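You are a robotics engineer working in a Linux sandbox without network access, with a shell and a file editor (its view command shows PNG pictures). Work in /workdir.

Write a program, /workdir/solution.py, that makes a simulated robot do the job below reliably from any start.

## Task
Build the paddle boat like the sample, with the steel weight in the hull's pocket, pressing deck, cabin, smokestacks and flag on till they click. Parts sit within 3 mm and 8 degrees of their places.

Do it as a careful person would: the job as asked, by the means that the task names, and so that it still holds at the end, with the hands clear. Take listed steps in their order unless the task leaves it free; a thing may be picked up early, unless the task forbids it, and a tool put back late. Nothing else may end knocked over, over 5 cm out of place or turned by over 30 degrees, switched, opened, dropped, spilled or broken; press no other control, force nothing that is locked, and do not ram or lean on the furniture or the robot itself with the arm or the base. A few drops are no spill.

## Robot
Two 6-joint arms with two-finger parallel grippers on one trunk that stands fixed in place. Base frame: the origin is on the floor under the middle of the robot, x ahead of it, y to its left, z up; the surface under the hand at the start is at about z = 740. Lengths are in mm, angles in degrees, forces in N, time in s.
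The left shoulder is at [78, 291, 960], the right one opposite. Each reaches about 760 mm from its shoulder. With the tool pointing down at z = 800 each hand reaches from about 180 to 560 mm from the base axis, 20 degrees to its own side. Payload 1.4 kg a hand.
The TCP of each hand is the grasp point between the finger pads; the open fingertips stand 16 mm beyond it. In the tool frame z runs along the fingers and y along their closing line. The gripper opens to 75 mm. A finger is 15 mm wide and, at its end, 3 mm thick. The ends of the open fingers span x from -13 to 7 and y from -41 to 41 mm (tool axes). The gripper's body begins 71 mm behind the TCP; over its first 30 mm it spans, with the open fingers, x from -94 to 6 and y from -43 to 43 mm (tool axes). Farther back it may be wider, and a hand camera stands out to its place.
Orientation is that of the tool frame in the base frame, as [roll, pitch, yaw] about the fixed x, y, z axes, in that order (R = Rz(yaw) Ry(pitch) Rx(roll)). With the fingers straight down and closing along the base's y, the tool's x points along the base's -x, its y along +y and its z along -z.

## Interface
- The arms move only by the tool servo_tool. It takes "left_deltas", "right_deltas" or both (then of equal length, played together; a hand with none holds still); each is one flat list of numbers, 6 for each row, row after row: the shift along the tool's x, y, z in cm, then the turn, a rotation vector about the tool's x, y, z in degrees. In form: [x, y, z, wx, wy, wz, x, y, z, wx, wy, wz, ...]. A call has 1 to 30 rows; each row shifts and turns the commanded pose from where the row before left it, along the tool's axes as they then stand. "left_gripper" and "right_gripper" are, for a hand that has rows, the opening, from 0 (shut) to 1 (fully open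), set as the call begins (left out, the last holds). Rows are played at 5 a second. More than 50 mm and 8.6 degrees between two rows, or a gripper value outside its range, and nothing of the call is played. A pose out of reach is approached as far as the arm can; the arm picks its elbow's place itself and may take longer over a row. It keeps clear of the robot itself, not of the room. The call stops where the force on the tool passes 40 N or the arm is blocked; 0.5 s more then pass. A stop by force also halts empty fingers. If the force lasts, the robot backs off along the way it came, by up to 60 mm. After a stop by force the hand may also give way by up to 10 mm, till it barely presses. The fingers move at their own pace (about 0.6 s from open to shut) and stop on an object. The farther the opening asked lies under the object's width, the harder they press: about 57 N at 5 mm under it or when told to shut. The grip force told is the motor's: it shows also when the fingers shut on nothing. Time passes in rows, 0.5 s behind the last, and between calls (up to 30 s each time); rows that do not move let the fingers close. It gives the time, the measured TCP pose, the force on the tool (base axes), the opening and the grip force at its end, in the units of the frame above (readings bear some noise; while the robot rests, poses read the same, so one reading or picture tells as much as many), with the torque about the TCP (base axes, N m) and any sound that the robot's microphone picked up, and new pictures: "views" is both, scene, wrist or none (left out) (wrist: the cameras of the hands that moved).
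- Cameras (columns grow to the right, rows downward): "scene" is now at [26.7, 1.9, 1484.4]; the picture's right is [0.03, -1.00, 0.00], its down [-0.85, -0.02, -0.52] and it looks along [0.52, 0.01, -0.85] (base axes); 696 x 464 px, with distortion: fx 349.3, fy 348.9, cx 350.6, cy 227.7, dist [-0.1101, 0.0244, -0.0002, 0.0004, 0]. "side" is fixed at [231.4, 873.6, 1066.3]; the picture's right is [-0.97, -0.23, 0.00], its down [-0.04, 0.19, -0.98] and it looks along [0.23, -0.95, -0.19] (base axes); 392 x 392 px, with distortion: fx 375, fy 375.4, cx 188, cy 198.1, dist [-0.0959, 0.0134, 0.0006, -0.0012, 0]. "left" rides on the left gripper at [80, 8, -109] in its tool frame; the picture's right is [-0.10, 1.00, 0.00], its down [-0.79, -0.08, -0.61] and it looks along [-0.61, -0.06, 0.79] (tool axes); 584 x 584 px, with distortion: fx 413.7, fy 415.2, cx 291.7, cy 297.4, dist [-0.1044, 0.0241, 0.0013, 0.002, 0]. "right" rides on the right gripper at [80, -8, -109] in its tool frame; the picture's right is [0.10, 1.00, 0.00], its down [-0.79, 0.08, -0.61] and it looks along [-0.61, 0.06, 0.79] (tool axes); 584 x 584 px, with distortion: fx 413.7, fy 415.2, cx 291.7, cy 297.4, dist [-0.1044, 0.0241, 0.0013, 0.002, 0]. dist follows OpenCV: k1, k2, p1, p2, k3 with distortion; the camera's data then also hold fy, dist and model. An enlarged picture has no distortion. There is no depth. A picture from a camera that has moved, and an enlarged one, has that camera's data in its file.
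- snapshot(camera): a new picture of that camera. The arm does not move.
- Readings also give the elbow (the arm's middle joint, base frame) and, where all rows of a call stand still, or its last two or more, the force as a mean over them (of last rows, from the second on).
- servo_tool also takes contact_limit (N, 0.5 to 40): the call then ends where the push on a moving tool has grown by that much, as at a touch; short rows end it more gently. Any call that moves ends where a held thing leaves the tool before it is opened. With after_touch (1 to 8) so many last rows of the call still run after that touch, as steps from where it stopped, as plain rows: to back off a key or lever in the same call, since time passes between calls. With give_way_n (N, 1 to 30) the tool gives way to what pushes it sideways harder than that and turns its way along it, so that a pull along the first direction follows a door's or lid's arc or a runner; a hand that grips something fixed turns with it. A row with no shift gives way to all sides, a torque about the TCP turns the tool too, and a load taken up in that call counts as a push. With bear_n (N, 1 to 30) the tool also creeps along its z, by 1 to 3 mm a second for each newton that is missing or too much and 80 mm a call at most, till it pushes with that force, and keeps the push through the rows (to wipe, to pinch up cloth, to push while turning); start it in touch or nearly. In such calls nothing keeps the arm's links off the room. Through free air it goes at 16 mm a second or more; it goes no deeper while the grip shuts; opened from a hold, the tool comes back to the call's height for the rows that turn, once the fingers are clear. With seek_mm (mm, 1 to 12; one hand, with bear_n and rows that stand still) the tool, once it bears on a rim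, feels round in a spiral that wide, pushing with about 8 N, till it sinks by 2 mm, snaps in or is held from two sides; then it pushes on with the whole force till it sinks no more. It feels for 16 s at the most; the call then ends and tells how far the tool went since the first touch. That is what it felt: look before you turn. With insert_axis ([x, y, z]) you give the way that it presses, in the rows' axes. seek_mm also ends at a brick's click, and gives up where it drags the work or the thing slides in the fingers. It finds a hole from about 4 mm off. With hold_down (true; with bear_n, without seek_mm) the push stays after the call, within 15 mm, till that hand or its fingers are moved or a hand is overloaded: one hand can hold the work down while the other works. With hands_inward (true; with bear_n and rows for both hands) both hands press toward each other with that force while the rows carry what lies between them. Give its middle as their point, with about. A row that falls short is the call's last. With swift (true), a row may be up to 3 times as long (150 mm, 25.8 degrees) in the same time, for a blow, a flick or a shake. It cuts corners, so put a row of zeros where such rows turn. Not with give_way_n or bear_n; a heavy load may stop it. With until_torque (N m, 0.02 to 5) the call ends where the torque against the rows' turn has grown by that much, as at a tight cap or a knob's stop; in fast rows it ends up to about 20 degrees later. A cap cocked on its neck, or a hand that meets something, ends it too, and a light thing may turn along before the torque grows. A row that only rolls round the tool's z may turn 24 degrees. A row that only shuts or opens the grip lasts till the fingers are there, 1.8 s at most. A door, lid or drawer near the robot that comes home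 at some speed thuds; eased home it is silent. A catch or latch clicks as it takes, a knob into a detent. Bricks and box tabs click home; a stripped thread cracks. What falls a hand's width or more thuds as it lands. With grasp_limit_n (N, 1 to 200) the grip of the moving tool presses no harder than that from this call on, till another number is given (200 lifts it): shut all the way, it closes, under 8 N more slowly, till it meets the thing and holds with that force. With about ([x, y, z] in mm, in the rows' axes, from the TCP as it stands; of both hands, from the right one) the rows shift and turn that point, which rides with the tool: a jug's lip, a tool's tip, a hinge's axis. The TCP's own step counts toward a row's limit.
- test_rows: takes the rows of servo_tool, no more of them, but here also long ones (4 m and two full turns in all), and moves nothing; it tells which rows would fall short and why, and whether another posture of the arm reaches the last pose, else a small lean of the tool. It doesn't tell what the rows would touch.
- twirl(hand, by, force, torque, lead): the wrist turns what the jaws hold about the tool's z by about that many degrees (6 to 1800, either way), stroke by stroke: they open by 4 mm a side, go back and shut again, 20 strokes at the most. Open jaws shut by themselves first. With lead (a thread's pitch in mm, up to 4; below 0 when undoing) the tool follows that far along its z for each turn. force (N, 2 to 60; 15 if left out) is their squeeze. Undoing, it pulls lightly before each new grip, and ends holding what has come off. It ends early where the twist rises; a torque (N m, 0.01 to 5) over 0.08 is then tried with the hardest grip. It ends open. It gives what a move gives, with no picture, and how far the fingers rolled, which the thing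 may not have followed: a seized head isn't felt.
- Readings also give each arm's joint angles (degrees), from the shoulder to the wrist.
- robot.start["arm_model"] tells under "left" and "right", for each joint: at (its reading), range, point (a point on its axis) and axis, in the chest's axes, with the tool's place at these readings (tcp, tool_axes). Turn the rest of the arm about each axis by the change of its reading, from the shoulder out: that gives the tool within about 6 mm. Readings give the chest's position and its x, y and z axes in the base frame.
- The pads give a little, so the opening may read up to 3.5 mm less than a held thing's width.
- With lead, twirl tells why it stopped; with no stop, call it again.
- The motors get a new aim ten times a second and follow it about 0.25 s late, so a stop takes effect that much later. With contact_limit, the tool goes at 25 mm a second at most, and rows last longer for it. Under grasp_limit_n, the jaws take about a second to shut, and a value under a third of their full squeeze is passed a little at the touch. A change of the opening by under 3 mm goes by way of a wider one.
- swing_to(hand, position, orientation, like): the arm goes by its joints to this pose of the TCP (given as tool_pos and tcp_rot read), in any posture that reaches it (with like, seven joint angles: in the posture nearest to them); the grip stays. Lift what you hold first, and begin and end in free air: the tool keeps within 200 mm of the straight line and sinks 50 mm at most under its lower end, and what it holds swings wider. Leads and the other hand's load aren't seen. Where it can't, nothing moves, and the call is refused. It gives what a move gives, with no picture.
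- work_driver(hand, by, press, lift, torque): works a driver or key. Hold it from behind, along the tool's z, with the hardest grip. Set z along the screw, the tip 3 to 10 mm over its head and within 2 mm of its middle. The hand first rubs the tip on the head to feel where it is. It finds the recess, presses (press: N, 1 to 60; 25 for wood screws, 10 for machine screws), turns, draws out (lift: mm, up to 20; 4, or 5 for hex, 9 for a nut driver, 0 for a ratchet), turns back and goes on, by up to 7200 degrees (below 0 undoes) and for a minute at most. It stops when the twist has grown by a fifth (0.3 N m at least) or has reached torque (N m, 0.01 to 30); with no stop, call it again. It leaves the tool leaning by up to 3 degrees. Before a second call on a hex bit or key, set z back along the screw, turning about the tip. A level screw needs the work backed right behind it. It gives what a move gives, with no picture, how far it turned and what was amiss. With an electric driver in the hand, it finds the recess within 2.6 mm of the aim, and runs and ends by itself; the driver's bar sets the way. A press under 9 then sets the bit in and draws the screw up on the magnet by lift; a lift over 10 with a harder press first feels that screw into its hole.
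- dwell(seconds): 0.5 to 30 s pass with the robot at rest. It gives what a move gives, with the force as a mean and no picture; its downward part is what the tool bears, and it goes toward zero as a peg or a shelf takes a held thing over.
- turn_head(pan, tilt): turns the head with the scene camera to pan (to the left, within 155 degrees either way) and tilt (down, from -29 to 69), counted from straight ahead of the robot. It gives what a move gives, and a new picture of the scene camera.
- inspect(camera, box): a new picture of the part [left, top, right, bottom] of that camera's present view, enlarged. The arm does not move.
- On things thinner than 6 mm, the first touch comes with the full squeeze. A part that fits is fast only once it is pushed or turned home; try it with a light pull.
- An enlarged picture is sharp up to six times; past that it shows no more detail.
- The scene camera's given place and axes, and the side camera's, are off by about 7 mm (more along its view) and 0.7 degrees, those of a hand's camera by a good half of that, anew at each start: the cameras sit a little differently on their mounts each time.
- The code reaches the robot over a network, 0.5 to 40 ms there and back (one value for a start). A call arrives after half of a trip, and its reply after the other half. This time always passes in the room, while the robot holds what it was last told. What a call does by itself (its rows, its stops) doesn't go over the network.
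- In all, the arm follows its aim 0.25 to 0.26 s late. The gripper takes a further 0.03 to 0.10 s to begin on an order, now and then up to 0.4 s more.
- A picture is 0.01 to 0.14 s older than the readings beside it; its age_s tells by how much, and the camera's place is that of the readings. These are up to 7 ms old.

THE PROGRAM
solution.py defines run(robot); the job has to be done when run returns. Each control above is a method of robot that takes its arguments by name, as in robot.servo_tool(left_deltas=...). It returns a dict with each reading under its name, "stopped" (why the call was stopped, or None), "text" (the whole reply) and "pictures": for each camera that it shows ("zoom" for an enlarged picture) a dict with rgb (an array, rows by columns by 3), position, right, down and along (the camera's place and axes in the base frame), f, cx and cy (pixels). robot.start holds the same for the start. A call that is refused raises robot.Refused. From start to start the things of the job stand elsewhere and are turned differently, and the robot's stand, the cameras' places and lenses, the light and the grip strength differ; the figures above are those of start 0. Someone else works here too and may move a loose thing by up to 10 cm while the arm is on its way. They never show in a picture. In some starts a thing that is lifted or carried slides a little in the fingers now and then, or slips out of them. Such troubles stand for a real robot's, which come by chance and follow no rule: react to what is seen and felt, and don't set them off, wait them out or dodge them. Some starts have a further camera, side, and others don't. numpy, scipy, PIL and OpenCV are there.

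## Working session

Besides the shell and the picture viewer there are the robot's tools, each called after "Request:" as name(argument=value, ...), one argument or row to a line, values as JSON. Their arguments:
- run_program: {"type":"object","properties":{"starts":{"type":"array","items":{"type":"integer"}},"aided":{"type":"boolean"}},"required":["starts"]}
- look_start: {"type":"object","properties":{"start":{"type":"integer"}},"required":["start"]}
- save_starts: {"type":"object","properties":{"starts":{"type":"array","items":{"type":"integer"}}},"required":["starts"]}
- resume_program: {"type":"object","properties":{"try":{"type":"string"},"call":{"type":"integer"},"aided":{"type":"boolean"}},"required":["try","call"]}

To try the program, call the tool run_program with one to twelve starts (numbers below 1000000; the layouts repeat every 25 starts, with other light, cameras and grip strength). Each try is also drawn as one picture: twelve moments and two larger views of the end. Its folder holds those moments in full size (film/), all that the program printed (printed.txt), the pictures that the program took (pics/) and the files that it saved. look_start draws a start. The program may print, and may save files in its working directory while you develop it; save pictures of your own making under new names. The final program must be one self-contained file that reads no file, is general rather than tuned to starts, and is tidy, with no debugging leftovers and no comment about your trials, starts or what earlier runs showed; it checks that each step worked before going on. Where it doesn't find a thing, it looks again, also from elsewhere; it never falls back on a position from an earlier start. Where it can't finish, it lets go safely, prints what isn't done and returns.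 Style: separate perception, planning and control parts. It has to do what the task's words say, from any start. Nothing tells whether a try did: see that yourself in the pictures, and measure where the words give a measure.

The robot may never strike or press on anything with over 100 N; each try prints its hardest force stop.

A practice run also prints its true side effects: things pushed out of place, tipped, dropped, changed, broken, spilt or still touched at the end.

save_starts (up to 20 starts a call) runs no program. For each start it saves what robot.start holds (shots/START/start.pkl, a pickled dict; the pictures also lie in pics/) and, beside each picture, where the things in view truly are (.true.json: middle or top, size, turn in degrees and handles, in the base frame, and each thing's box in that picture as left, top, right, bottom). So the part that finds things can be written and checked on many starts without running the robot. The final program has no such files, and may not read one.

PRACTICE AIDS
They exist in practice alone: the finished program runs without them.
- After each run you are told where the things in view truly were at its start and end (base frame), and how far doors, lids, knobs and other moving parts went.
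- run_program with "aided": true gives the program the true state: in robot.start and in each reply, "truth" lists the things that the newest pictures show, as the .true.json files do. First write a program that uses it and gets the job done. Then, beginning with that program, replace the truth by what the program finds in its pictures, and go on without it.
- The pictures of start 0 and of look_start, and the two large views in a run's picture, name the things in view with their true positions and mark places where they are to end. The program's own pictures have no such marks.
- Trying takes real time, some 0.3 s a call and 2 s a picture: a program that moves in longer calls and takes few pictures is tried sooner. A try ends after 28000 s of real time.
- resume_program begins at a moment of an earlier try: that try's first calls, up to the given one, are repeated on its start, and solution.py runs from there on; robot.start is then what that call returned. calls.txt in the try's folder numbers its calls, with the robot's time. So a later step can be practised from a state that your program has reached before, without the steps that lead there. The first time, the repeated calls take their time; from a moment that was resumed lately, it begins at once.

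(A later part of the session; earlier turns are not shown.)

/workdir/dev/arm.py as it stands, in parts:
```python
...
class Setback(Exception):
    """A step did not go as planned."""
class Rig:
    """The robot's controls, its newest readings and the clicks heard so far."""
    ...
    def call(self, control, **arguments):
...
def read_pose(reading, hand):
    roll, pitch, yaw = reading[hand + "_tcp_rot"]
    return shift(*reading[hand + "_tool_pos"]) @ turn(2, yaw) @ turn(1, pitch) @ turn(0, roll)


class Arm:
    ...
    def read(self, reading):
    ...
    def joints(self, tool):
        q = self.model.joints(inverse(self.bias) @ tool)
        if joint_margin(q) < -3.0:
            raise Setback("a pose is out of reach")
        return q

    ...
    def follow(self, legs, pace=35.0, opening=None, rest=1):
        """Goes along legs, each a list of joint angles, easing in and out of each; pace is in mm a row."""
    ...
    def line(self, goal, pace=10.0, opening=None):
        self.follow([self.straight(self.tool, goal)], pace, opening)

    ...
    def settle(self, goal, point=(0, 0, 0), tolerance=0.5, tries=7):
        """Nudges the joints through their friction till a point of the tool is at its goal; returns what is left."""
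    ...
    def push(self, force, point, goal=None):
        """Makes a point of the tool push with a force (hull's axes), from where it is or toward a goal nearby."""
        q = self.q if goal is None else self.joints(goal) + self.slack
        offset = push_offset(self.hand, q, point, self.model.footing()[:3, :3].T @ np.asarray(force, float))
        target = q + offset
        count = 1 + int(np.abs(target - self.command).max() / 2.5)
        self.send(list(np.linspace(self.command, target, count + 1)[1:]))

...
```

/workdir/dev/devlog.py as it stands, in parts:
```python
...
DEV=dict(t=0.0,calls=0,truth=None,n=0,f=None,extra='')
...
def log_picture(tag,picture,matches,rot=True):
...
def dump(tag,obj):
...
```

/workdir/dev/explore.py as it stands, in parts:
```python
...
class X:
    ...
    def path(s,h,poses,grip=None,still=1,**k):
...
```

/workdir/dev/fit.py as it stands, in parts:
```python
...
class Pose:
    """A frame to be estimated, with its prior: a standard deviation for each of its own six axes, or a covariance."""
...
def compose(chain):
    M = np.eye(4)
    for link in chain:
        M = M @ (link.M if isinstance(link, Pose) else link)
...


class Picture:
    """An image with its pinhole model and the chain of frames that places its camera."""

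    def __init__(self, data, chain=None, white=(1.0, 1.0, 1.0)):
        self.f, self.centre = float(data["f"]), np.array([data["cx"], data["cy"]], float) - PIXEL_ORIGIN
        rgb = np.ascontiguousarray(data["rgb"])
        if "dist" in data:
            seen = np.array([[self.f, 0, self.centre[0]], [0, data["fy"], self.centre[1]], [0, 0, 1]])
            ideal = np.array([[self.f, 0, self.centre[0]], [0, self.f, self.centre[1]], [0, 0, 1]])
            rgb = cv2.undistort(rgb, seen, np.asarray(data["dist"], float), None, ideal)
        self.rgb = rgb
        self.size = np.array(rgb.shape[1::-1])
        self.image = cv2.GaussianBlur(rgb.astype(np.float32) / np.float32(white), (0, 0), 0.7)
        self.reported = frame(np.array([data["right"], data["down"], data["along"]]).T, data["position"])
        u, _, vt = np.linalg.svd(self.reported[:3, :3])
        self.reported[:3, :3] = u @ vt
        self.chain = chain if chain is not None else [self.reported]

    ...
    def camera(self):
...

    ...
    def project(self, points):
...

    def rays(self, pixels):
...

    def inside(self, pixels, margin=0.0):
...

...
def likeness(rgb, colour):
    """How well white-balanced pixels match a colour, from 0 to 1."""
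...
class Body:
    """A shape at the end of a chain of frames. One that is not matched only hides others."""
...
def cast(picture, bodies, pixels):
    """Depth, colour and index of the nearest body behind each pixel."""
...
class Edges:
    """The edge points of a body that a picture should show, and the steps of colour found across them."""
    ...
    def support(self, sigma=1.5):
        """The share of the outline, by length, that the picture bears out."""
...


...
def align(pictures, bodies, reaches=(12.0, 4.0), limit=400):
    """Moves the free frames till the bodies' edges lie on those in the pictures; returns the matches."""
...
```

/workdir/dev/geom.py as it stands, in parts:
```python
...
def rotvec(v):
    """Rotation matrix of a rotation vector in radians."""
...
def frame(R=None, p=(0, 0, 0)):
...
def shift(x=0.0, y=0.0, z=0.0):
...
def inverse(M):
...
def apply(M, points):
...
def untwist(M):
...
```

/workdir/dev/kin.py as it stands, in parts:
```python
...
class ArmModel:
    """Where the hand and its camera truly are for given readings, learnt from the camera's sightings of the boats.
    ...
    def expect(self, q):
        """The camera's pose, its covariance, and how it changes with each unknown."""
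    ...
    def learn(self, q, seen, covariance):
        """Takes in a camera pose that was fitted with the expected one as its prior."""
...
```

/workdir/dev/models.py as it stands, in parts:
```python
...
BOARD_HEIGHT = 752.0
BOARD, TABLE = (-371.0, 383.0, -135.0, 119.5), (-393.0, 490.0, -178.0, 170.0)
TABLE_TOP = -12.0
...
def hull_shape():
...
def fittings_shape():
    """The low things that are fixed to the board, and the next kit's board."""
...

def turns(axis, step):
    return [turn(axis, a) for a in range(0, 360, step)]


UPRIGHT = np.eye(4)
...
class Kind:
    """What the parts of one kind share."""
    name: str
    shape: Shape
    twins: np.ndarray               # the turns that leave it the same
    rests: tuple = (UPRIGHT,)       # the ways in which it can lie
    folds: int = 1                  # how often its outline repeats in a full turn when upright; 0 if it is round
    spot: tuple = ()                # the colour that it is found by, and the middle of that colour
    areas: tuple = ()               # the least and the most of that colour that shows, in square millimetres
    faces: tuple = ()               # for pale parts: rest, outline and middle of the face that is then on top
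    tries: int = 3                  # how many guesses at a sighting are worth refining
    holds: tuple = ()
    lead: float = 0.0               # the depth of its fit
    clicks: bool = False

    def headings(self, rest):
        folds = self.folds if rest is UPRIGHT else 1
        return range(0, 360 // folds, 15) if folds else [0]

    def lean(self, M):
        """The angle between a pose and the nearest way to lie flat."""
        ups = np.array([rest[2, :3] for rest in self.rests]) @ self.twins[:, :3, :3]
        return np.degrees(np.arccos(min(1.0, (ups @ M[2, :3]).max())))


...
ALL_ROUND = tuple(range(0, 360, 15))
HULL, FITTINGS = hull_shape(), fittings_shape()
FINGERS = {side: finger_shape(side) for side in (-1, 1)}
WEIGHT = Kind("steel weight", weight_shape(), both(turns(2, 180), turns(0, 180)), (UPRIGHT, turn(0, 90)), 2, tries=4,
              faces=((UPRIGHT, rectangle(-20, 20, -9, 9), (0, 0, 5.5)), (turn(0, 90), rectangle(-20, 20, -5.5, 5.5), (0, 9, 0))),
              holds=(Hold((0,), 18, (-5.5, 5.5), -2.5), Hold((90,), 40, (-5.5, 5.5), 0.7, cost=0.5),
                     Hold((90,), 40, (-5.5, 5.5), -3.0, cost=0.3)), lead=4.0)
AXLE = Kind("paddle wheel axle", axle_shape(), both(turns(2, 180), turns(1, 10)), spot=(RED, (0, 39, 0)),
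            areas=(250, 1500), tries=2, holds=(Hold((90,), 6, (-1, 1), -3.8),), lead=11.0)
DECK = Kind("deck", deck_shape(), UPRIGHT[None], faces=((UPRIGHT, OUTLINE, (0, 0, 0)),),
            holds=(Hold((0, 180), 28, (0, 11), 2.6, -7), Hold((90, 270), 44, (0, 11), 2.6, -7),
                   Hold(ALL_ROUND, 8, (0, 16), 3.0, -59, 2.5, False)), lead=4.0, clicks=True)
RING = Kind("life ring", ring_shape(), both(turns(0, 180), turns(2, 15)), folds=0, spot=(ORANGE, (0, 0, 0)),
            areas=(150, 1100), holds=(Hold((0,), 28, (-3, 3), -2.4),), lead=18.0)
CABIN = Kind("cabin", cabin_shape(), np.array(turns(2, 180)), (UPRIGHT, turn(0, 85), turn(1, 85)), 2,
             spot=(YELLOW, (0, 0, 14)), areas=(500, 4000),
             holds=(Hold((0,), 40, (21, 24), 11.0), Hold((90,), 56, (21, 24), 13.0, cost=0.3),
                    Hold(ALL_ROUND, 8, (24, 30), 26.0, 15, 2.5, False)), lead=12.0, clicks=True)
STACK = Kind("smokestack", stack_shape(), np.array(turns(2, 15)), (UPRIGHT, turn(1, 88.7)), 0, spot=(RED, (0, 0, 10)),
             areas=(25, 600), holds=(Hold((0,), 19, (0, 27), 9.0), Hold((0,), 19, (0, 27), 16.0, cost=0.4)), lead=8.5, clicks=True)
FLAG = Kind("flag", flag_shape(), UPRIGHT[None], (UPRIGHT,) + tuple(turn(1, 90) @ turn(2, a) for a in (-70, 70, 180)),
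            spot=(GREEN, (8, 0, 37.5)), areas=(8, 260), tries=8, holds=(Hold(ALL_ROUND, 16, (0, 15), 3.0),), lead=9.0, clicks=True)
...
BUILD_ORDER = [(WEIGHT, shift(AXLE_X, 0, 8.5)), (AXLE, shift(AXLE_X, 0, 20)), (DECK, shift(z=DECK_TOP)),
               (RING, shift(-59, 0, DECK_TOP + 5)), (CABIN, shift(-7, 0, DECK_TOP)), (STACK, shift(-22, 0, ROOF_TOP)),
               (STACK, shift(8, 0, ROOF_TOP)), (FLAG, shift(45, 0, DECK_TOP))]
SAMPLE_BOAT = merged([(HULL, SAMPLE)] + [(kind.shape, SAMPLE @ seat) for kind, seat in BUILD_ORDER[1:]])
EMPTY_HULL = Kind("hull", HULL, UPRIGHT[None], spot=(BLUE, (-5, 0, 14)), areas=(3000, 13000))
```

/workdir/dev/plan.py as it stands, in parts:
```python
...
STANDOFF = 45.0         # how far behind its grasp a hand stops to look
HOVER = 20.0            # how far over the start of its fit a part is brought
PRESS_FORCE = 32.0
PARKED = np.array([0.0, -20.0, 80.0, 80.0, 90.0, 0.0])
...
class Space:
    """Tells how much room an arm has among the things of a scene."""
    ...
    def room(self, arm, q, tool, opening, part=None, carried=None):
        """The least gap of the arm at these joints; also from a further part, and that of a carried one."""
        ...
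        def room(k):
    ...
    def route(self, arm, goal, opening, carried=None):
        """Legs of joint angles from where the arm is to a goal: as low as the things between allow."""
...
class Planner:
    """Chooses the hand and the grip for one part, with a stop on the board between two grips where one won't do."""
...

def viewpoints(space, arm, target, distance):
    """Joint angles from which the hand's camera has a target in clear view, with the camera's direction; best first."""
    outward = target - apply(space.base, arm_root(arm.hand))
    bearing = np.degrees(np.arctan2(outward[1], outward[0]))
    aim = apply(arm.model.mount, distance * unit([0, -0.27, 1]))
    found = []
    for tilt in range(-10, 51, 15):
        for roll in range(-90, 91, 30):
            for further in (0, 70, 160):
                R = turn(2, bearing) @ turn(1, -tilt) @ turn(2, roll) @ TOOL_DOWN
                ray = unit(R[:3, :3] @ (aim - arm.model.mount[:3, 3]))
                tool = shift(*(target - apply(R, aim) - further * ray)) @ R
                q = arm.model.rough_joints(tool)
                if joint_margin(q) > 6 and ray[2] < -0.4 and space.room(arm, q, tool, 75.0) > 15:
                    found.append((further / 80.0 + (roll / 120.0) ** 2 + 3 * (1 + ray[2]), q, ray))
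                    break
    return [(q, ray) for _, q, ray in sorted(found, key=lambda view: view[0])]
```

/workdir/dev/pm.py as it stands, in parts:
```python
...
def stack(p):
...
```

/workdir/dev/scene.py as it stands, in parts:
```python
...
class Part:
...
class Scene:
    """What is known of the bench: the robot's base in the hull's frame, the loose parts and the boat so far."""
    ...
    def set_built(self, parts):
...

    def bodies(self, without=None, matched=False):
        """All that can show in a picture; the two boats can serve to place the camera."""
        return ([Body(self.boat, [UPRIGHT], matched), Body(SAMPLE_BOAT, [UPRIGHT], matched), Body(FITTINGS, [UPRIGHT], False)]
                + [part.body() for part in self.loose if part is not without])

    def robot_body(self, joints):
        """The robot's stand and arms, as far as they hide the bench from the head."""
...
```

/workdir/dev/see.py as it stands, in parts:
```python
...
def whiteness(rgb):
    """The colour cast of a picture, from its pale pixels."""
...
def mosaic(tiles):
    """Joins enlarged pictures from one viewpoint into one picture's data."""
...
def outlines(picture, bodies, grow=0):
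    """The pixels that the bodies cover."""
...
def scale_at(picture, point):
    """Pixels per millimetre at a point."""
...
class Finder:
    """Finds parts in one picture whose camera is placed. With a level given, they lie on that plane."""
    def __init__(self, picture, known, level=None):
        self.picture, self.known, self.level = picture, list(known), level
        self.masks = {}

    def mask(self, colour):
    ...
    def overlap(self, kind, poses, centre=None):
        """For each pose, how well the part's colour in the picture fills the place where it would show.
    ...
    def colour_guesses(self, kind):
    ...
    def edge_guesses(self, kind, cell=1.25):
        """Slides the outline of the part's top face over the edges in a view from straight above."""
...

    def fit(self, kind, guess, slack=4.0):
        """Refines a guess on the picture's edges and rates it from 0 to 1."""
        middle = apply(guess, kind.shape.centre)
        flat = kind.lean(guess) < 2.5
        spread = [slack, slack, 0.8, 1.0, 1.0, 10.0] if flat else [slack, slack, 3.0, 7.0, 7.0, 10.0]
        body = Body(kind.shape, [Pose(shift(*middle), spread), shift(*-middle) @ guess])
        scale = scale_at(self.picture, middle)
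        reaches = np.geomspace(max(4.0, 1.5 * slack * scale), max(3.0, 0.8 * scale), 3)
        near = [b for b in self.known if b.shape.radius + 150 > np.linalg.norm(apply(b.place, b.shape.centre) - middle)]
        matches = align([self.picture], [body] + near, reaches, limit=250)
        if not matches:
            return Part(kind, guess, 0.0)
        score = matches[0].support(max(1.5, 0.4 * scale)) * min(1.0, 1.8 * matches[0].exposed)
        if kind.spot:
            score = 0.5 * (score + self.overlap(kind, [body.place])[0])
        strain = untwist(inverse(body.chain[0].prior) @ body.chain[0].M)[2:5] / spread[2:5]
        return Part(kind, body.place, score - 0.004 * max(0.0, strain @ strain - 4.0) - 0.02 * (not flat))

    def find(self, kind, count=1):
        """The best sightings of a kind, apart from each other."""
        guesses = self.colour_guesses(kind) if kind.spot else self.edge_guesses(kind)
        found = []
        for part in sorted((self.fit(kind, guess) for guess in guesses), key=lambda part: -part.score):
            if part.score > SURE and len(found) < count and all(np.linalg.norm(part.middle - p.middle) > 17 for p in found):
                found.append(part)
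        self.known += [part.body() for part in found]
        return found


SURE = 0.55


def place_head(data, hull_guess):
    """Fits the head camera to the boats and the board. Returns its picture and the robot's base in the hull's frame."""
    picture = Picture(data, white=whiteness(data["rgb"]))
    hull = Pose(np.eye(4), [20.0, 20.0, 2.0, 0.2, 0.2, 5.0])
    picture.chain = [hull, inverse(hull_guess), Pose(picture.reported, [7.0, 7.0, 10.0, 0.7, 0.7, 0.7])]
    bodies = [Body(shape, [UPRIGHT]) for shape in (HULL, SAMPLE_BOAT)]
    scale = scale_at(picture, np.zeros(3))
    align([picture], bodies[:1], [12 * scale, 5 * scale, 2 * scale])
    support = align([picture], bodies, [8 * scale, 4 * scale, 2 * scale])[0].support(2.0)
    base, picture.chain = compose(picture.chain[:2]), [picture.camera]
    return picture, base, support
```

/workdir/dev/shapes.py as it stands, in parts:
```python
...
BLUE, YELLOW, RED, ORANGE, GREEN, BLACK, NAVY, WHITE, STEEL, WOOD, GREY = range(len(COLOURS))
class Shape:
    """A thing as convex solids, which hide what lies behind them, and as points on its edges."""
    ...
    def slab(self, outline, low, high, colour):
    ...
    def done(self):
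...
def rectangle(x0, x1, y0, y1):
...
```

View /workdir/v/a.png

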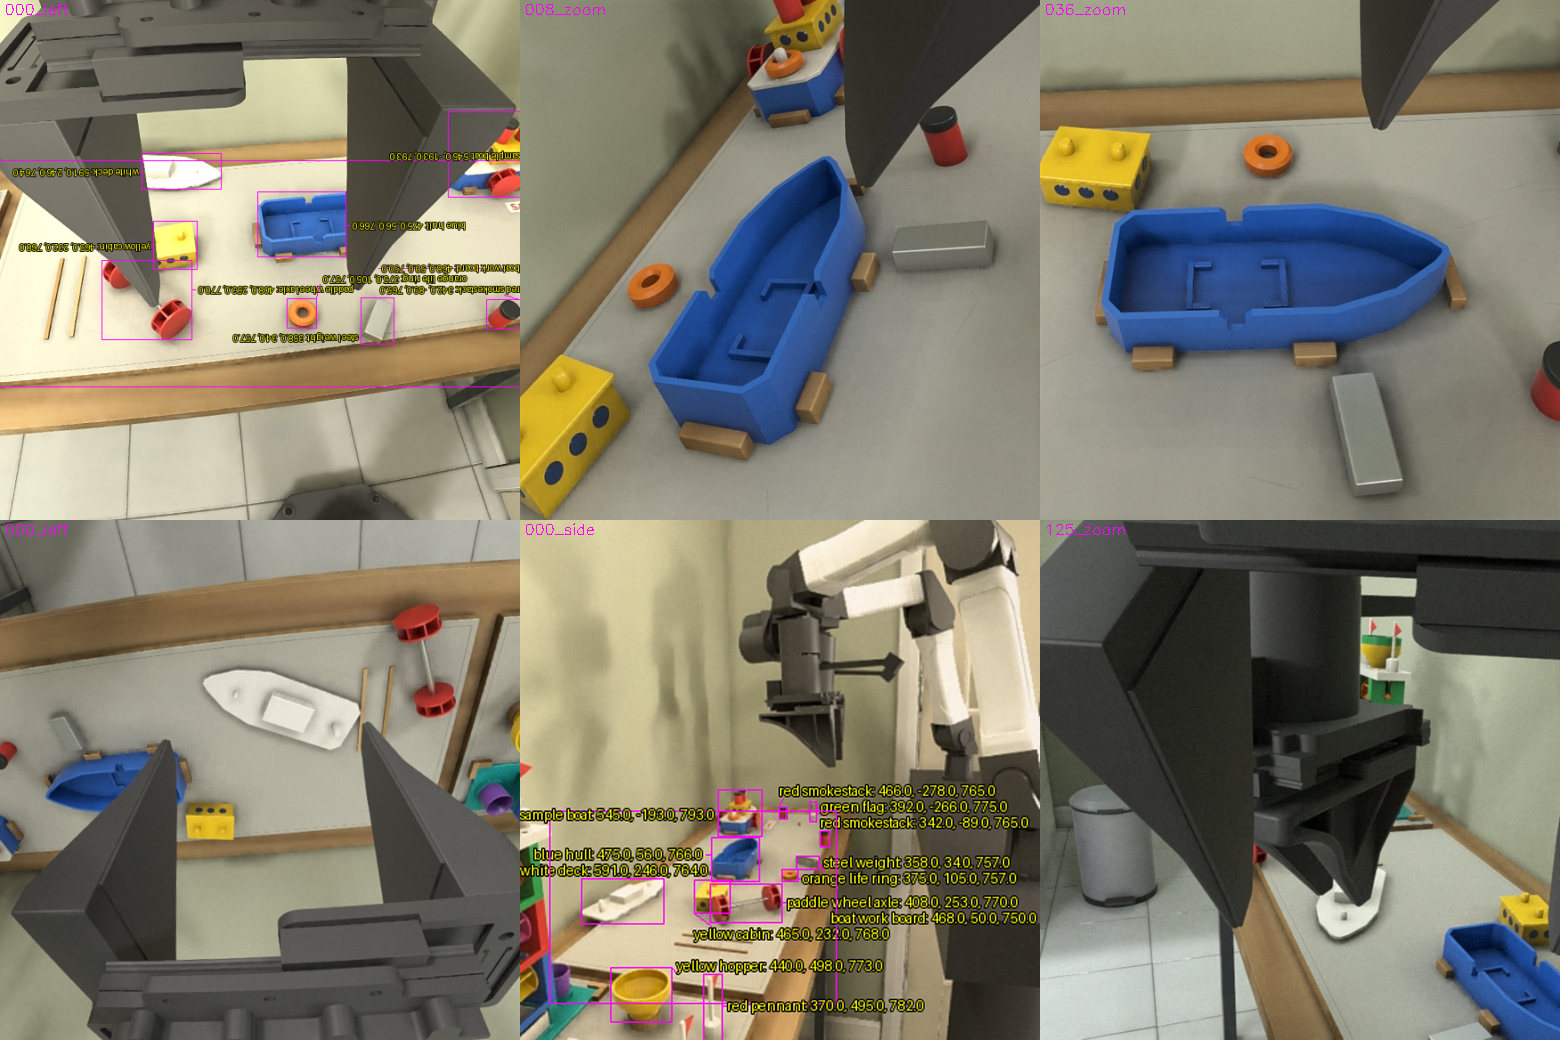

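```bash
cd /workdir && python - <<'EOF'
import re
s=open('dev/see.py').read()
old=s[s.index('    def fit(self, kind, guess, slack=4.0):'):s.index('    def find(self, kind, count=1):')]
new='''    def fit(self, kind, guess, spread=None, carrier=()):
        """Refines a guess on the picture's edges and rates it from 0 to 1.

        Without a spread the part is taken to be at rest. A carried part's pose and spread are in its carrier's frame."""
        middle = apply(guess, kind.shape.centre)
        leaning = spread is None and kind.lean(guess) > 2.5
        spread = np.array(spread or (LEANING if leaning else LYING))
        pose = Pose(shift(*middle), spread)
        body = Body(kind.shape, [*carrier, pose, shift(*-middle) @ guess])
        where = apply(body.place, kind.shape.centre)
        scale = scale_at(self.picture, where)
        reaches = np.geomspace(max(4.0, 1.5 * spread[0] * scale), max(3.0, 0.8 * scale), 3)
        near = [b for b in self.known
                if b.matched or b.shape.radius + 150 > np.linalg.norm(apply(b.place, b.shape.centre) - where)]
        self.matches = align([self.picture], [body] + near, reaches, limit=250)
        if not self.matches or self.matches[0].body is not body:
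            return Part(kind, guess, 0.0)
        score = self.matches[0].support(max(1.5, 0.4 * scale)) * min(1.0, 2.5 * self.matches[0].exposed)
        if kind.spot:
            score = 0.5 * (score + self.overlap(kind, [body.place])[0])
        strain = untwist(inverse(pose.prior) @ pose.M)[2:5] / spread[2:5]
        return Part(kind, compose(body.chain[-2:]), score - 0.004 * max(0.0, strain @ strain - 4.0) - 0.02 * leaning)

'''
s=s.replace(old,new)
s=s.replace("        self.masks = {}\n","        self.masks, self.matches = {}, []\n")
old=s[s.index('SURE = 0.55'):]
new='''SURE = 0.55
LYING, LEANING = (4.0, 4.0, 0.8, 1.0, 1.0, 10.0), (4.0, 4.0, 3.0, 7.0, 7.0, 10.0)


def place_head(data, base, boat):
    """Fits the head camera to the two boats. Returns its picture, the robot's base in the hull's frame and the fit's worth."""
    picture = Picture(data, white=whiteness(data["rgb"]))
    hull = Pose(np.eye(4), [20.0, 20.0, 2.0, 0.2, 0.2, 5.0])
    picture.chain = [hull, base, Pose(picture.reported, [7.0, 7.0, 10.0, 0.7, 0.7, 0.7])]
    bodies = [Body(shape, [UPRIGHT]) for shape in (boat, SAMPLE_BOAT)]
    scale = scale_at(picture, np.zeros(3))
    align([picture], bodies[:1], [12 * scale, 5 * scale, 2 * scale])
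    matches = align([picture], bodies, [8 * scale, 4 * scale, 2 * scale])
    base, picture.chain = compose(picture.chain[:2]), [picture.camera]
    return picture, base, matches[0].support(2.0) if matches else 0.0


def recentre(picture, camera, landmarks, hand, stride=4, reach=28):
    """Turns a badly placed camera till the landmarks' colours fall on those in its picture."""
    pixels = np.stack(np.meshgrid(*[np.arange(0, n, stride) for n in picture.size]), -1)
    due = cast(picture, landmarks, pixels.reshape(-1, 2))[1].reshape(pixels.shape[:2])
    in_view = ~outlines(picture, hand)[::stride, ::stride]
    agreement = sum(cv2.matchTemplate(np.pad((likeness(picture.image[::stride, ::stride], colour) - 0.3) * in_view, reach)
                                      .astype(np.float32), (due == colour).astype(np.float32), cv2.TM_CCORR)
                    for colour in (BLUE, RED, YELLOW))
    if (due == BLUE).any():
        middle = pixels[due == BLUE].mean(0)
        offset = (np.array(cv2.minMaxLoc(agreement)[3]) - reach) * stride
        axis = np.cross(picture.rays(middle + offset), picture.rays(middle))
        camera.M = camera.M @ frame(rotvec(axis))


def lens_pixels(lens, local):
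    """Where points in a camera's frame fall in its plain, distorted picture."""
    flat = local[:, :2] / np.maximum(local[:, 2:], 1.0)
    square = np.minimum((flat ** 2).sum(1, keepdims=True), 2.0)
    return flat * (1 + lens["dist"][0] * square + lens["dist"][1] * square ** 2) * lens["f"] + [lens["cx"], lens["cy"]]
'''
s=s.replace(old,new)
open('dev/see.py','w').write(s)

s=open('dev/models.py').read()
s=s.replace('''def turns(axis, step):''','''def carriage_shape():
    shape = Shape()
    shape.slab(rectangle(-95, 11, -70, 70), -105, -57, GREY)
    return shape.done()


def turns(axis, step):''')
s=s.replace("HULL, FITTINGS = hull_shape(), fittings_shape()","HULL, FITTINGS, CARRIAGE = hull_shape(), fittings_shape(), carriage_shape()")
open('dev/models.py','w').write(s)

s=open('dev/fit.py').read()
s=s.replace('''        self.reported = frame(np.array([data["right"], data["down"], data["along"]]).T, data["position"])
        u, _, vt = np.linalg.svd(self.reported[:3, :3])
        self.reported[:3, :3] = u @ vt
''','''        self.reported = reported_pose(data)
''')
s=s.replace('''class Picture:''','''def reported_pose(data):
    u, _, vt = np.linalg.svd(np.array([data["right"], data["down"], data["along"]]).T)
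    return frame(u @ vt, data["position"])


class Picture:''')
open('dev/fit.py','w').write(s)
EOF
python - <<'EOF'
import pickle,numpy as np
log=pickle.load(open('/workdir/runs/006_start8/log.pkl','rb'))
for n,k,r in log[3:8]:
    print(n,k if n!='servo_tool' else '',list(r.keys()))
    if n=='inspect': print(r['text'],{a:(b if a!='rgb' else b.shape) for a,b in r['pictures']['zoom'].items()})
r=log[2][2];print(r['text']);print(r['left_tcp_rot'],r['left_tool_pos'],r['left_opening'])
print({a:(b if a!='rgb' else b.shape) for a,b in log[0][2]['pictures']['left'].items()})
EOF
```

```text
turn_head {'pan': 0, 'tilt': 55} ['stopped', 'text', 'time_s', 'left_tool_pos', 'left_tcp_rot', 'left_contact_force', 'left_torque', 'left_opening', 'left_finger_force', 'left_joint angles', 'left_elbow', 'right_tool_pos', 'right_tcp_rot', 'right_contact_force', 'right_torque', 'right_opening', 'right_finger_force', 'right_joint angles', 'right_elbow', 'chest position', 'chest axes', 'head pan, tilt', 'truth', 'pictures']
inspect {'camera': 'scene', 'box': [271, 193, 387, 270]} ['stopped', 'text', '5.92 times; it has an f, cx and cy of its own', 'truth', 'pictures']
5.92 times; it has an f, cx and cy of its own {'position': array([3.300e+01, 2.000e-01, 1.486e+03]), 'right': array([ 0.0016, -1.    ,  0.    ]), 'down': array([-0.8182, -0.0013, -0.5749]), 'along': array([ 0.5749,  0.0009, -0.8182]), 'f': 1988.2, 'cx': 477.3, 'cy': 207.1, 'age_s': 0.032, 'rgb': (460, 696, 3)}
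servo_tool  ['stopped', 'text', 'time_s', 'left_tool_pos', 'left_tcp_rot', 'left_contact_force', 'left_torque', 'left_opening', 'left_finger_force', 'left_joint angles', 'left_elbow', 'right_tool_pos', 'right_tcp_rot', 'right_contact_force', 'right_torque', 'right_opening', 'right_finger_force', 'right_joint angles', 'right_elbow', "left joints allow a turn about the tool's z of", 'chest position', 'chest axes', 'head pan, tilt', 'truth', 'pictures']
inspect {'camera': 'left', 'box': [125, 80, 382, 337]} ['stopped', 'text', '2.17 times; it has an f, cx and cy of its own', 'truth', 'pictures']
2.17 times; it has an f, cx and cy of its own {'position': array([300.7, 257.8, 998.1]), 'right': array([0.6431, 0.7582, 0.107 ]), 'down': array([ 0.2599, -0.3476,  0.9009]), 'along': array([ 0.7202, -0.5516, -0.4206]), 'f': 899.2, 'cx': 381.4, 'cy': 495.8, 'age_s': 0.03, 'rgb': (584, 584, 3)}
servo_tool  ['stopped', 'text', 'time_s', 'left_tool_pos', 'left_tcp_rot', 'left_contact_force', 'left_torque', 'left_opening', 'left_finger_force', 'left_joint angles', 'left_elbow', 'right_tool_pos', 'right_tcp_rot', 'right_contact_force', 'right_torque', 'right_opening', 'right_finger_force', 'right_joint angles', 'right_elbow', "left joints allow a turn about the tool's z of", 'chest position', 'chest axes', 'head pan, tilt', 'truth', 'pictures']
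time_s: 3.5
left_tool_pos: [238.4, 299.2, 1025.7]
left_tcp_rot: [179.7, 10.8, 179.9]
left_contact_force: [2.3, -1.5, 2.9]
left_torque: [0.04, -0.04, 0.05]
left_opening: 75.0
left_finger_force: 0.1
left_joint angles: [0.5, -19.5, 0.0, 109.2, 79.5, 90.4, 0.4]
left_elbow: [-7.9, 301.1, 1208.9]
right_tool_pos: [233.5, -300.0, 1024.1]
right_tcp_rot: [-179.8, 9.8, 179.8]
right_contact_force: [2.5, 1.3, 2.9]
right_torque: [-0.06, 0.05, -0.06]
right_opening: 75.0
right_finger_force: 0.1
right_joint angles: [0.2, -19.7, 0.0, 109.7, 80.2, 90.2, 0.3]
right_elbow: [-9.0, -300.1, 1209.0]
right joints allow a turn about the tool's z of: [130.0, -130.0]
chest position: [0.2, -0.2, 960.0]
chest axes: [[1.0, 0.0, 0.0], [0.0, 1.0, 0.0], [0.0, 0.0, 1.0]]
head pan, tilt: [2.4, 58.1]
[179.7, 10.8, 179.9] [238.4, 299.2, 1025.7] 75.0
{'position': array([ 283.5,  241.8, 1080. ]), 'right': array([0.0997, 0.995 , 0.007 ]), 'down': array([ 0.7856, -0.0831,  0.6131]), 'along': array([ 0.6106, -0.0557, -0.79  ]), 'f': 413.7, 'cx': 291.7, 'cy': 297.4, 'fy': 415.2, 'dist': array([-0.1044,  0.0241,  0.0013,  0.002 ,  0.    ]), 'model': 'radial', 'age_s': 0.048, 'rgb': (584, 584, 3)}
```

```bash
cd /workdir && cat > dev/eyes.py <<'EOF'
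from see import *
from arm import *

SEARCH_ORDER = (CABIN, AXLE, STACK, RING, FLAG, DECK, WEIGHT)
HEAD_TILT = 57.0
HELD = (3.0, 0.7, 3.0, 2.0, 8.0, 2.0)       # how a part may lie between the pads, in the tool's axes
SET_DOWN = (2.5, 2.5, 2.5, 4.0, 4.0, 6.0)   # how a part may lie just after it was let go


def table_points(step):
    x, y = np.meshgrid(np.arange(TABLE[0], TABLE[1] - 20, step), np.arange(TABLE[2], TABLE[3] + 1, step))
    return np.c_[x.ravel(), y.ravel(), np.zeros(x.size)]


def corners_of(kind, pose, margin=0.0):
    low, high = kind.shape.low - margin, kind.shape.high + margin
    return apply(pose, [(x, y, z) for x in (low[0], high[0]) for y in (low[1], high[1]) for z in (low[2], high[2])])


class Eyes:
    """Takes the pictures, and from them keeps the scene and the arms' models true. It moves no arm."""

    def __init__(self, rig):
        self.rig, self.scene = rig, None
        self.lenses = rig.robot.start["pictures"]
        self.white = {}
        self.unseen = table_points(20.0)

    def head_view(self, pan):
        return self.rig.call("turn_head", pan=float(pan), tilt=HEAD_TILT)["pictures"]["scene"]

    def find_hull(self):
        """The robot's base in the hull's frame, roughly."""
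        for pan in (0, -40, 40):
            data = self.head_view(pan)
            for hull in Finder(Picture(data, white=whiteness(data["rgb"])), [], BOARD_HEIGHT).find(EMPTY_HULL):
                return inverse(hull.pose)
        raise Setback("the hull is not in sight")

    def head_picture(self, base, boat):
        """A sharp picture of the whole bench, placed by the boats, with the base that follows from it."""
        x, y, _ = inverse(base)[:3, 3]
        lens = self.head_view(np.degrees(np.arctan2(y, x)))
        points = np.vstack([table_points(20.0) + [0, 0, z] for z in (TABLE_TOP, 40.0)])
        pixels = lens_pixels(lens, apply(inverse(base @ reported_pose(lens)), points))
        size = np.array(lens["rgb"].shape[1::-1])
        tile, low, high = size // 4, np.maximum(pixels.min(0), 0), np.minimum(pixels.max(0), size)
        counts = np.ceil((high - low - 10) / (tile - 10)).astype(int)
        tiles = []
        for left in np.linspace(low[0], high[0] - tile[0], counts[0]):
            for top in np.linspace(low[1], high[1] - tile[1], counts[1]):
                corner = np.maximum([left, top], 0).astype(int)
                if ((pixels > corner) & (pixels < corner + tile)).all(1).sum() > 5:
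                    tiles.append(self.rig.call("inspect", camera="scene", box=np.r_[corner, corner + tile].tolist())["pictures"]["zoom"])
        picture, base, support = place_head(mosaic(tiles), base, boat)
        log("head", support)  # dev
        if support < 0.4:
            raise Setback("the boat does not look as it should")
        return picture, base

    def survey(self):
        """Finds the loose parts with the head camera. The arms must be parked."""
        if self.scene is None:
            picture, base = self.head_picture(self.find_hull(), HULL)
            self.scene = Scene(base)
        else:
            picture, _ = self.head_picture(self.scene.base, self.scene.boat)
        scene = self.scene
        earlier, scene.loose = scene.loose, []
        robot = scene.robot_body({hand: arm.q for hand, arm in self.rig.arms.items()})
        finder = Finder(picture, scene.bodies() + [robot])
        for kind in SEARCH_ORDER:
            scene.loose += finder.find(kind, scene.lacking(kind))
        points = table_points(20.0)
        pixels = picture.project(points)
        self.unseen = points[~picture.inside(pixels) | (cast(picture, scene.bodies()[:2] + [robot], pixels)[2] >= 0)]
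        for part in earlier:
            if scene.lacking(part.kind) and all(np.linalg.norm(part.middle - other.middle) > 17 for other in scene.loose):
                scene.loose.append(part)
        log_survey(picture, scene)  # dev

    def hand_bodies(self, arm, camera, matched=False):
        tool = [camera, inverse(arm.model.mount)]
        return ([Body(shape, tool + [shift(y=side * arm.opening / 2)], matched) for side, shape in FINGERS.items()]
                + [Body(CARRIAGE, tool, False)])

    def hand_picture(self, arm, focus=None):
        """A picture from a hand's camera, enlarged on some points or whole, and that camera's pose to be fitted."""
        expected, covariance, _ = arm.model.expect(arm.angles)
        camera = Pose(expected, covariance)
        camera.M = arm.bias @ expected
        lens = self.lenses[arm.hand]
        if focus is None:
            data = self.rig.call("snapshot", camera=arm.hand)["pictures"][arm.hand]
        else:
            size = lens["rgb"].shape[0]
            pixels = np.clip(lens_pixels(lens, apply(inverse(camera.M), focus)), 0, size)
            half = np.clip(np.ptp(pixels, axis=0).max() / 2, size / 7, size / 2)
            middle = np.clip((pixels.min(0) + pixels.max(0)) / 2, half, size - half)
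            corner = (middle - half).astype(int)
            data = self.rig.call("inspect", camera=arm.hand, box=np.r_[corner, corner + int(2 * half)].tolist())["pictures"]["zoom"]
        white = self.white.setdefault(arm.hand, whiteness(data["rgb"]))
        dump_view(data, arm, self, camera)  # dev
        return Picture(data, [camera], white), camera

    def accept(self, arm, camera):
        """Takes a fitted camera as the truth of where the hand is."""
        log("  camera", untwist(inverse(camera.prior) @ camera.M))  # dev
        arm.model.learn(arm.angles, camera.M, camera.covariance)
        arm.bias = camera.M @ inverse(arm.model.expect(arm.angles)[0])

    def fit_mount(self, arm, picture):
        """Finds how the camera sits on the hand, from the open fingers in its picture."""
        mount = Pose(arm.model.rated_mount, [2.5, 2.5, 4.0, 0.3, 0.3, 0.3])
        chain, picture.chain = picture.chain, [mount]
        matches = align([picture], [Body(shape, [shift(y=side * arm.opening / 2)]) for side, shape in FINGERS.items()]
                        + [Body(CARRIAGE, [UPRIGHT], False)], (25.0, 15.0, 8.0, 5.0))
        log("mount", untwist(inverse(mount.prior) @ mount.M), np.array([100 * m.support(2.5) for m in matches]))  # dev
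        log_picture("mount", picture, matches)  # dev
        arm.model.rated_mount, picture.chain = mount.M, chain

    def sight_boats(self, arm, first=False):
        """Learns where the hand is from the boats in its picture; tells whether they were seen well."""
        picture, camera = self.hand_picture(arm)
        if first:
            self.fit_mount(arm, picture)
            camera = Pose(*arm.model.expect(arm.angles)[:2])
            picture.chain = [camera]
        bodies, hand = self.scene.bodies(matched=True), self.hand_bodies(arm, camera)
        recentre(picture, camera, bodies[:2], hand)
        matches = align([picture], bodies + hand, (20.0, 12.0, 7.0, 4.0, 3.0))
        lengths = np.array([match.lengths[match.outline].sum() for match in matches])
        support = lengths @ [match.support() for match in matches] / (lengths.sum() + 60.0)
        log("boats", support, lengths)  # dev
        log_picture("boats", picture, matches)  # dev
        if support > 0.55:
            self.accept(arm, camera)
        return support > 0.55

    def sight(self, arm, part, spread=None):
        """Fits a part that is not in the hand, starting from where it was; tells whether it is there."""
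        focus = corners_of(part.kind, part.pose, 14.0 if spread is None else 25.0)
        picture, camera = self.hand_picture(arm, focus)
        known = self.scene.bodies(part, matched=True) + self.hand_bodies(arm, camera)
        return self.best_fit(arm, Finder(picture, known), part, [part.pose], spread)

    def sight_held(self, arm, seat):
        """Fits the part in the hand, together with the boat under it; tells whether it is there."""
        part = arm.held
        focus = np.vstack([corners_of(part.kind, arm.tool @ part.pose, 8.0), corners_of(part.kind, seat, 24.0)])
        picture, camera = self.hand_picture(arm, focus)
        finder = Finder(picture, self.scene.bodies(matched=True) + self.hand_bodies(arm, camera))
        return self.best_fit(arm, finder, part, [part.pose], HELD, [camera, inverse(arm.model.mount)])

    def best_fit(self, arm, finder, part, guesses, spread, carrier=()):
        camera = finder.picture.chain[0]
        start, tries = camera.M, []
        for guess in guesses + [shift(*step) @ guesses[0] for step in 6.0 * np.vstack([np.eye(3), -np.eye(3)])]:
            camera.M = start
            tries.append((finder.fit(part.kind, guess, spread, carrier), camera.M, camera.covariance, finder.matches))
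            if len(tries) >= len(guesses) and max(fit[0].score for fit in tries) > 0.75:
                break
        seen, camera.M, camera.covariance, finder.matches = max(tries, key=lambda fit: fit[0].score)
        log("sight", part.kind.name, seen.score, len(tries), untwist(inverse(part.pose) @ seen.pose), np.array([100 * m.support() for m in finder.matches]))  # dev
        log_picture(part.kind.name, finder.picture, finder.matches)  # dev
        if seen.score > SURE:
            part.pose, part.score = seen.pose, seen.score
            self.accept(arm, camera)
        return seen.score > SURE

    def search(self, arm, kind, lost=None):
        """Looks for a part of a kind in the whole of a hand's picture, and enters it in the scene."""
        picture, camera = self.hand_picture(arm)
        picture.chain = [camera.M]
        if lost in self.scene.loose:
            self.scene.loose.remove(lost)
        found = Finder(picture, self.scene.bodies() + self.hand_bodies(arm, camera.M)).find(kind)
        log("search", kind.name, [(part.score, part.middle) for part in found])  # dev
        log_picture("search", picture, [])  # dev
        self.scene.loose += found
        return bool(found)
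EOF
cat > dev/task.py <<'EOF'
from eyes import *
from plan import *

TRIES = 7


def seat_error(kind, pose, seat):
    """How a part lies off its seat: the shift of its origin in the hull's axes, and the angle from the nearest twin."""
    angle = min(gap(pose, seat @ twin)[1] for twin in kind.twins)
    if kind.axis is not None:
        angle = np.degrees(np.arccos(min(1.0, abs(pose[:3, kind.axis] @ seat[:3, kind.axis]))))
    return pose[:3, 3] - seat[:3, 3], angle


class Builder:
    """Does the job, step by step."""

    def __init__(self, robot):
        self.rig = Rig(robot)
        self.eyes = Eyes(self.rig)
        self.arms = []

    @property
    def scene(self):
        return self.eyes.scene

    def park(self, arm):
        if np.abs(arm.q - PARKED).max() > 3.0:
            self.travel(arm, PARKED)

    def travel(self, arm, goal, opening=None, pace=35.0):
        """Takes an arm to joint angles by a free way, with the other arm parked."""
        for other in self.arms:
            if other is not arm and goal is not PARKED:
                self.park(other)
        width = max(arm.opening, opening or 0.0)
        arm.follow(Space(self.scene, self.arms).route(arm, goal, width, arm.held), pace, opening)
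        arm.bias = np.eye(4)

    def prepare(self):
        for arm in self.rig.arms.values():
            arm.follow([[PARKED]], opening=75.0)
        self.eyes.survey()
        for hand, arm in self.rig.arms.items():
            start = self.rig.robot.start
            arm.model = ArmModel(hand, self.scene.base, inverse(read_pose(start, hand)) @ reported_pose(start["pictures"][hand]))
        for arm in self.rig.arms.values():
            self.arms.append(arm)
            if not self.calibrate(arm):
                self.park(arm)
                self.arms.remove(arm)

    def calibrate(self, arm):
        """Shows the hull to the hand's camera from several sides; tells whether the arm can be used."""
        seen, tried = 0, []
        while seen < 3 and len(tried) < 6:
            views = viewpoints(Space(self.scene, self.arms), arm, np.array([0, 0, 14.0]), 200.0 if seen else 250.0, 15.0 if seen else 30.0)
            if not views:
                break
            q = max((view[0] for view in views[:12]), key=lambda q: min((np.linalg.norm(q - other) for other in tried), default=0))
            tried.append(q)
            self.travel(arm, q)
            seen += self.eyes.sight_boats(arm, first=not seen)
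        log("calibrated", arm.hand, seen, arm.model.errors)  # dev
        return seen >= 2

    def locate(self, kind, seat):
        """A loose part of a kind; where none is known, the head and then the hands look for one."""
        def known():
            return sorted((part for part in self.scene.loose if part.kind is kind), key=lambda part: gap(part.pose, seat)[0])

        if not known():
            for arm in self.arms:
                self.park(arm)
            self.eyes.survey()
        spots, unseen = list(table_points(115.0)), self.eyes.unseen
        while spots and not known():
            spot = spots.pop(int(np.argmax([(np.linalg.norm(unseen - spot, axis=1) < 90).sum() for spot in spots])))
            unseen = unseen[np.linalg.norm(unseen - spot, axis=1) > 90]
            space = Space(self.scene, self.arms)
            views = [(ray[2], arm, q) for arm in self.arms for q, ray in viewpoints(space, arm, spot, 230.0, 40.0)[:1]]
            if views:
                _, arm, q = min(views, key=lambda view: view[0])
                self.travel(arm, q, 75.0)
                self.eyes.search(arm, kind)
        if not known():
            raise Setback(f"the {kind.name} was not found")
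        return known()[0]

    def pick(self, transfer, part):
        arm, grip = transfer.arm, transfer.grip
        planned = part.pose
        twin = inverse(planned) @ transfer.pick.pose

        def grasp(back=0.0):
            return part.pose @ twin @ grip.pose @ shift(z=-back)

        arm.bias = np.eye(4)
        self.travel(arm, arm.joints(grasp(STANDOFF)), transfer.pick.opening)
        if not self.eyes.sight(arm, part):
            self.eyes.search(arm, part.kind, lost=part)
            raise Setback(f"the {part.kind.name} is not where it was")
        if gap(planned, part.pose)[0] > 10.0 or gap(planned, part.pose)[1] > 14.0:
            raise Setback(f"the {part.kind.name} lies otherwise than planned")
        arm.line(grasp(STANDOFF - 12.0))
        arm.settle(grasp(STANDOFF - 12.0), tolerance=1.5)
        self.eyes.sight(arm, part)
        arm.line(grasp(), pace=8.0)
        arm.settle(grasp(), tolerance=0.9)
        arm.grip(0.0)
        log("gripped", arm.opening, grip.width)  # dev
        if not -4.5 < arm.opening - grip.width < 2.5:
            arm.grip(transfer.pick.opening)
            raise Setback(f"the grip on the {part.kind.name} failed")
        self.scene.loose.remove(part)
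        arm.held = Part(part.kind, inverse(grip.pose))
        arm.line(shift(z=14.0) @ arm.tool, pace=6.0)

    def hover(self, arm, seat, height, tolerance):
        """Brings the held part over its seat, and looks again till it is there."""
        part = arm.held
        for _ in range(4):
            goal = shift(z=height) @ seat @ inverse(part.pose)
            if gap(arm.tool, goal)[0] > 3.0:
                arm.line(goal, pace=6.0)
            arm.settle(goal, part.pose[:3, 3], 0.7 * tolerance)
            if not self.eyes.sight_held(arm, seat):
                raise Setback(f"the {part.kind.name} does not show in the hand")
            miss = arm.miss(shift(z=height) @ seat @ inverse(part.pose), part.pose[:3, 3])
            log("hover", height, miss)  # dev
            if np.hypot(*miss[:2]) < tolerance and abs(miss[2]) < 2.5 and np.linalg.norm(miss[3:]) < 1.5:
                break

    def insert(self, arm, seat):
        """Lowers the held part into its seat, and presses it home if it is one that clicks."""
        part, kind = arm.held, arm.held.kind
        point, clicks = part.pose[:3, 3], self.rig.clicks
        self.hover(arm, seat, kind.lead + 3.0, 0.5)
        goal = seat @ inverse(part.pose)
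        arm.line(shift(z=-2.0) @ goal, pace=2.5)
        log("lowered", arm.miss(goal, point), arm.force)  # dev
        self.eyes.sight_held(arm, seat)  # dev
        log("seen", arm.miss(seat @ inverse(part.pose), point))  # dev
        if kind.clicks and -arm.miss(goal, point)[2] < kind.lead - 1.0:
            for force in (6.0, 12.0, 18.0, 25.0, PRESS_FORCE):
                if self.rig.clicks == clicks:
                    arm.push([0, 0, -force], point, goal)
                    log("pushed", force, arm.miss(goal, point), arm.force)  # dev
            arm.push([0, 0, -1.0], point, goal)
            log("relaxed", arm.miss(goal, point), arm.force)  # dev
            self.eyes.sight_held(arm, seat)  # dev
            log("seen", arm.miss(seat @ inverse(part.pose), point))  # dev
        return self.rig.clicks > clicks

    def release(self, arm, opening):
        """Lets go, backs off and looks how the part lies."""
        part = Part(arm.held.kind, arm.tool @ arm.held.pose)
        arm.grip(opening)
        arm.held = None
        self.scene.loose.append(part)
        arm.line(arm.tool @ shift(z=-STANDOFF), pace=8.0)
        self.eyes.sight(arm, part, SET_DOWN)
        return part

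    def place(self, transfer):
        """Sets the held part down; tells whether it is now in its seat."""
        arm, seat = transfer.arm, transfer.drop.pose
        kind = arm.held.kind
        height = HOVER + (kind.lead if transfer.final else 0.0)
        arm.bias = np.eye(4)
        self.travel(arm, arm.joints(shift(z=height) @ seat @ inverse(arm.held.pose)), pace=25.0)
        if not self.eyes.sight_held(arm, seat):
            raise Setback(f"the {kind.name} does not show in the hand")
        if not transfer.final:
            arm.line(shift(z=-1.5) @ seat @ inverse(arm.held.pose), pace=4.0)
            self.release(arm, transfer.drop.opening)
            return False
        clicked = self.insert(arm, seat)
        part = self.release(arm, transfer.drop.opening)
        offset, angle = seat_error(kind, part.pose, seat)
        log("RESULT", kind.name, offset, angle, "clicked", clicked)  # dev
        self.scene.loose.remove(part)
        self.scene.set_built(self.scene.built + [part])
        return True

    def recover(self):
        for arm in self.arms:
            if arm.held is not None:
                raise RuntimeError("holding")

    def mount(self, kind, seat):
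        for _ in range(TRIES):
            checkpoint(self)  # dev
            try:
                part = self.locate(kind, seat)
                transfer = Planner(self.scene, self.arms, part).transfer(seat)
                log("PLAN", kind.name, transfer.arm.hand, transfer.cost, "final", transfer.final, "w", transfer.grip.width, transfer.pick.opening, transfer.drop.opening, part.middle, "tilt", np.degrees(np.arccos([-(s.pose @ transfer.grip.pose)[2, 2] for s in (transfer.pick, transfer.drop)])))  # dev
                self.pick(transfer, part)
                if self.place(transfer):
                    return True
            except Setback as setback:
                log("SETBACK", setback)  # dev
                print(f"{kind.name}: {setback}")
                self.recover()
        return False

    def build(self):
        if self.scene is None:  # dev
            self.prepare()
        for kind, seat in BUILD_ORDER[len(self.scene.built):]:
            if not self.mount(kind, seat):
                break
        for arm in self.arms:
            self.park(arm)


def run(robot):
    Builder(robot).build()
EOF
python - <<'EOF'
s=open('/workdir/dev/scene.py').read()
s=s.replace('''    def bodies(self, without''','''    def lacking(self, kind):
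        """How many parts of a kind are not accounted for."""
        return sum(k is kind for k, _ in BUILD_ORDER) - sum(part.kind is kind for part in self.loose + self.built)

    def bodies(self, without''')
open('/workdir/dev/scene.py','w').write(s)
s=open('/workdir/dev/models.py').read()
s=s.replace("    clicks: bool = False\n","    clicks: bool = False\n    axis: int = None                # the axis that it is round about, if any\n")
s=s.replace("lead=11.0)","lead=11.0, axis=1)").replace("lead=18.0)","lead=18.0, axis=2)").replace("lead=8.5, clicks=True)","lead=8.5, clicks=True, axis=2)")
open('/workdir/dev/models.py','w').write(s)
s=open('/workdir/dev/plan.py').read()
s=s.replace("def viewpoints(space, arm, target, distance):","def viewpoints(space, arm, target, distance, margin):").replace("space.room(arm, q, tool, 75.0) > 15:","space.room(arm, q, tool, 75.0) > margin:")
open('/workdir/dev/plan.py','w').write(s)
s=open('/workdir/dev/see.py').read()
s=s.replace('''        guesses = self.colour_guesses(kind) if kind.spot else self.edge_guesses(kind)
''','''        guesses = [] if count < 1 else self.colour_guesses(kind) if kind.spot else self.edge_guesses(kind)
''')
open('/workdir/dev/see.py','w').write(s)
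EOF
cat >> dev/devlog.py <<'EOF'
import io
def _kinds():
    import models
    return {id(v):k for k,v in vars(models).items() if isinstance(v,(models.Kind,models.Shape))}
class _P(pickle.Pickler):
    def persistent_id(s,o):
        if type(o).__name__=='Rig': return 'RIG'
        if type(o).__name__ in('Kind','Shape'):
            if not hasattr(s,'k'): s.k=_kinds()
            return s.k.get(id(o))
class _U(pickle.Unpickler):
    rig=None
    def persistent_load(s,p):
        import models
        return s.rig if p=='RIG' else getattr(models,p)
def save_state(path,obj):
    with open(path,'wb') as f: _P(f).dump(obj)
def load_state(path,rig=None):
    with open(path,'rb') as f:
        u=_U(f);u.rig=rig;return u.load()
def _light(scene):
    import copy
    s=copy.copy(scene);s.boat=None;return s
def dump_view(data,arm,eyes,camera):
    if os.path.basename(os.getcwd())!='workdir' and DEV.get('views',True):
        save_state('v%03d.pkl'%DEV['calls'],dict(data=data,arm=arm,scene=_light(eyes.scene),white=eyes.white,camera=camera))
def checkpoint(b):
    if os.path.basename(os.getcwd())!='workdir':
        e=dict(vars(b.eyes));e['scene']=_light(e['scene'])
        save_state('c%03d.pkl'%DEV['calls'],dict(arms=b.rig.arms,clicks=b.rig.clicks,eyes=e,b={k:v for k,v in vars(b).items() if k not in('rig','eyes')},calls=DEV['calls']))
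        log('checkpoint cpu %.0f'%time.process_time())
def resume(b,path):
    d=load_state(path,b.rig);b.rig.arms=d['arms'];b.rig.clicks=d['clicks'];vars(b.eyes).update(d['eyes']);vars(b).update(d['b']);DEV['calls']=d['calls']
    b.eyes.scene.set_built(b.eyes.scene.built)
def log_survey(picture,scene):
    from fit import Edges
    for p in scene.loose: log('  found',p.kind.name,p.score,p.middle,'lean %.0f'%p.kind.lean(p.pose),'up %.1f'%p.pose[2,2])
    B=scene.bodies();log_picture('survey',picture,[Edges(picture,b,B) for b in B if len(b.shape.points)],rot=False)
EOF
cat > solution.py <<'EOF'
import sys;sys.path.insert(0,'/workdir/dev')
from task import *
RESUME=None
def run(robot):
    b=Builder(robot)
    if RESUME: resume(b,'/workdir/runs/'+RESUME)
    b.build()
EOF
cp solution.py dev_solution.py; cd dev && python -c "import task"
```

```text
(no output)
```

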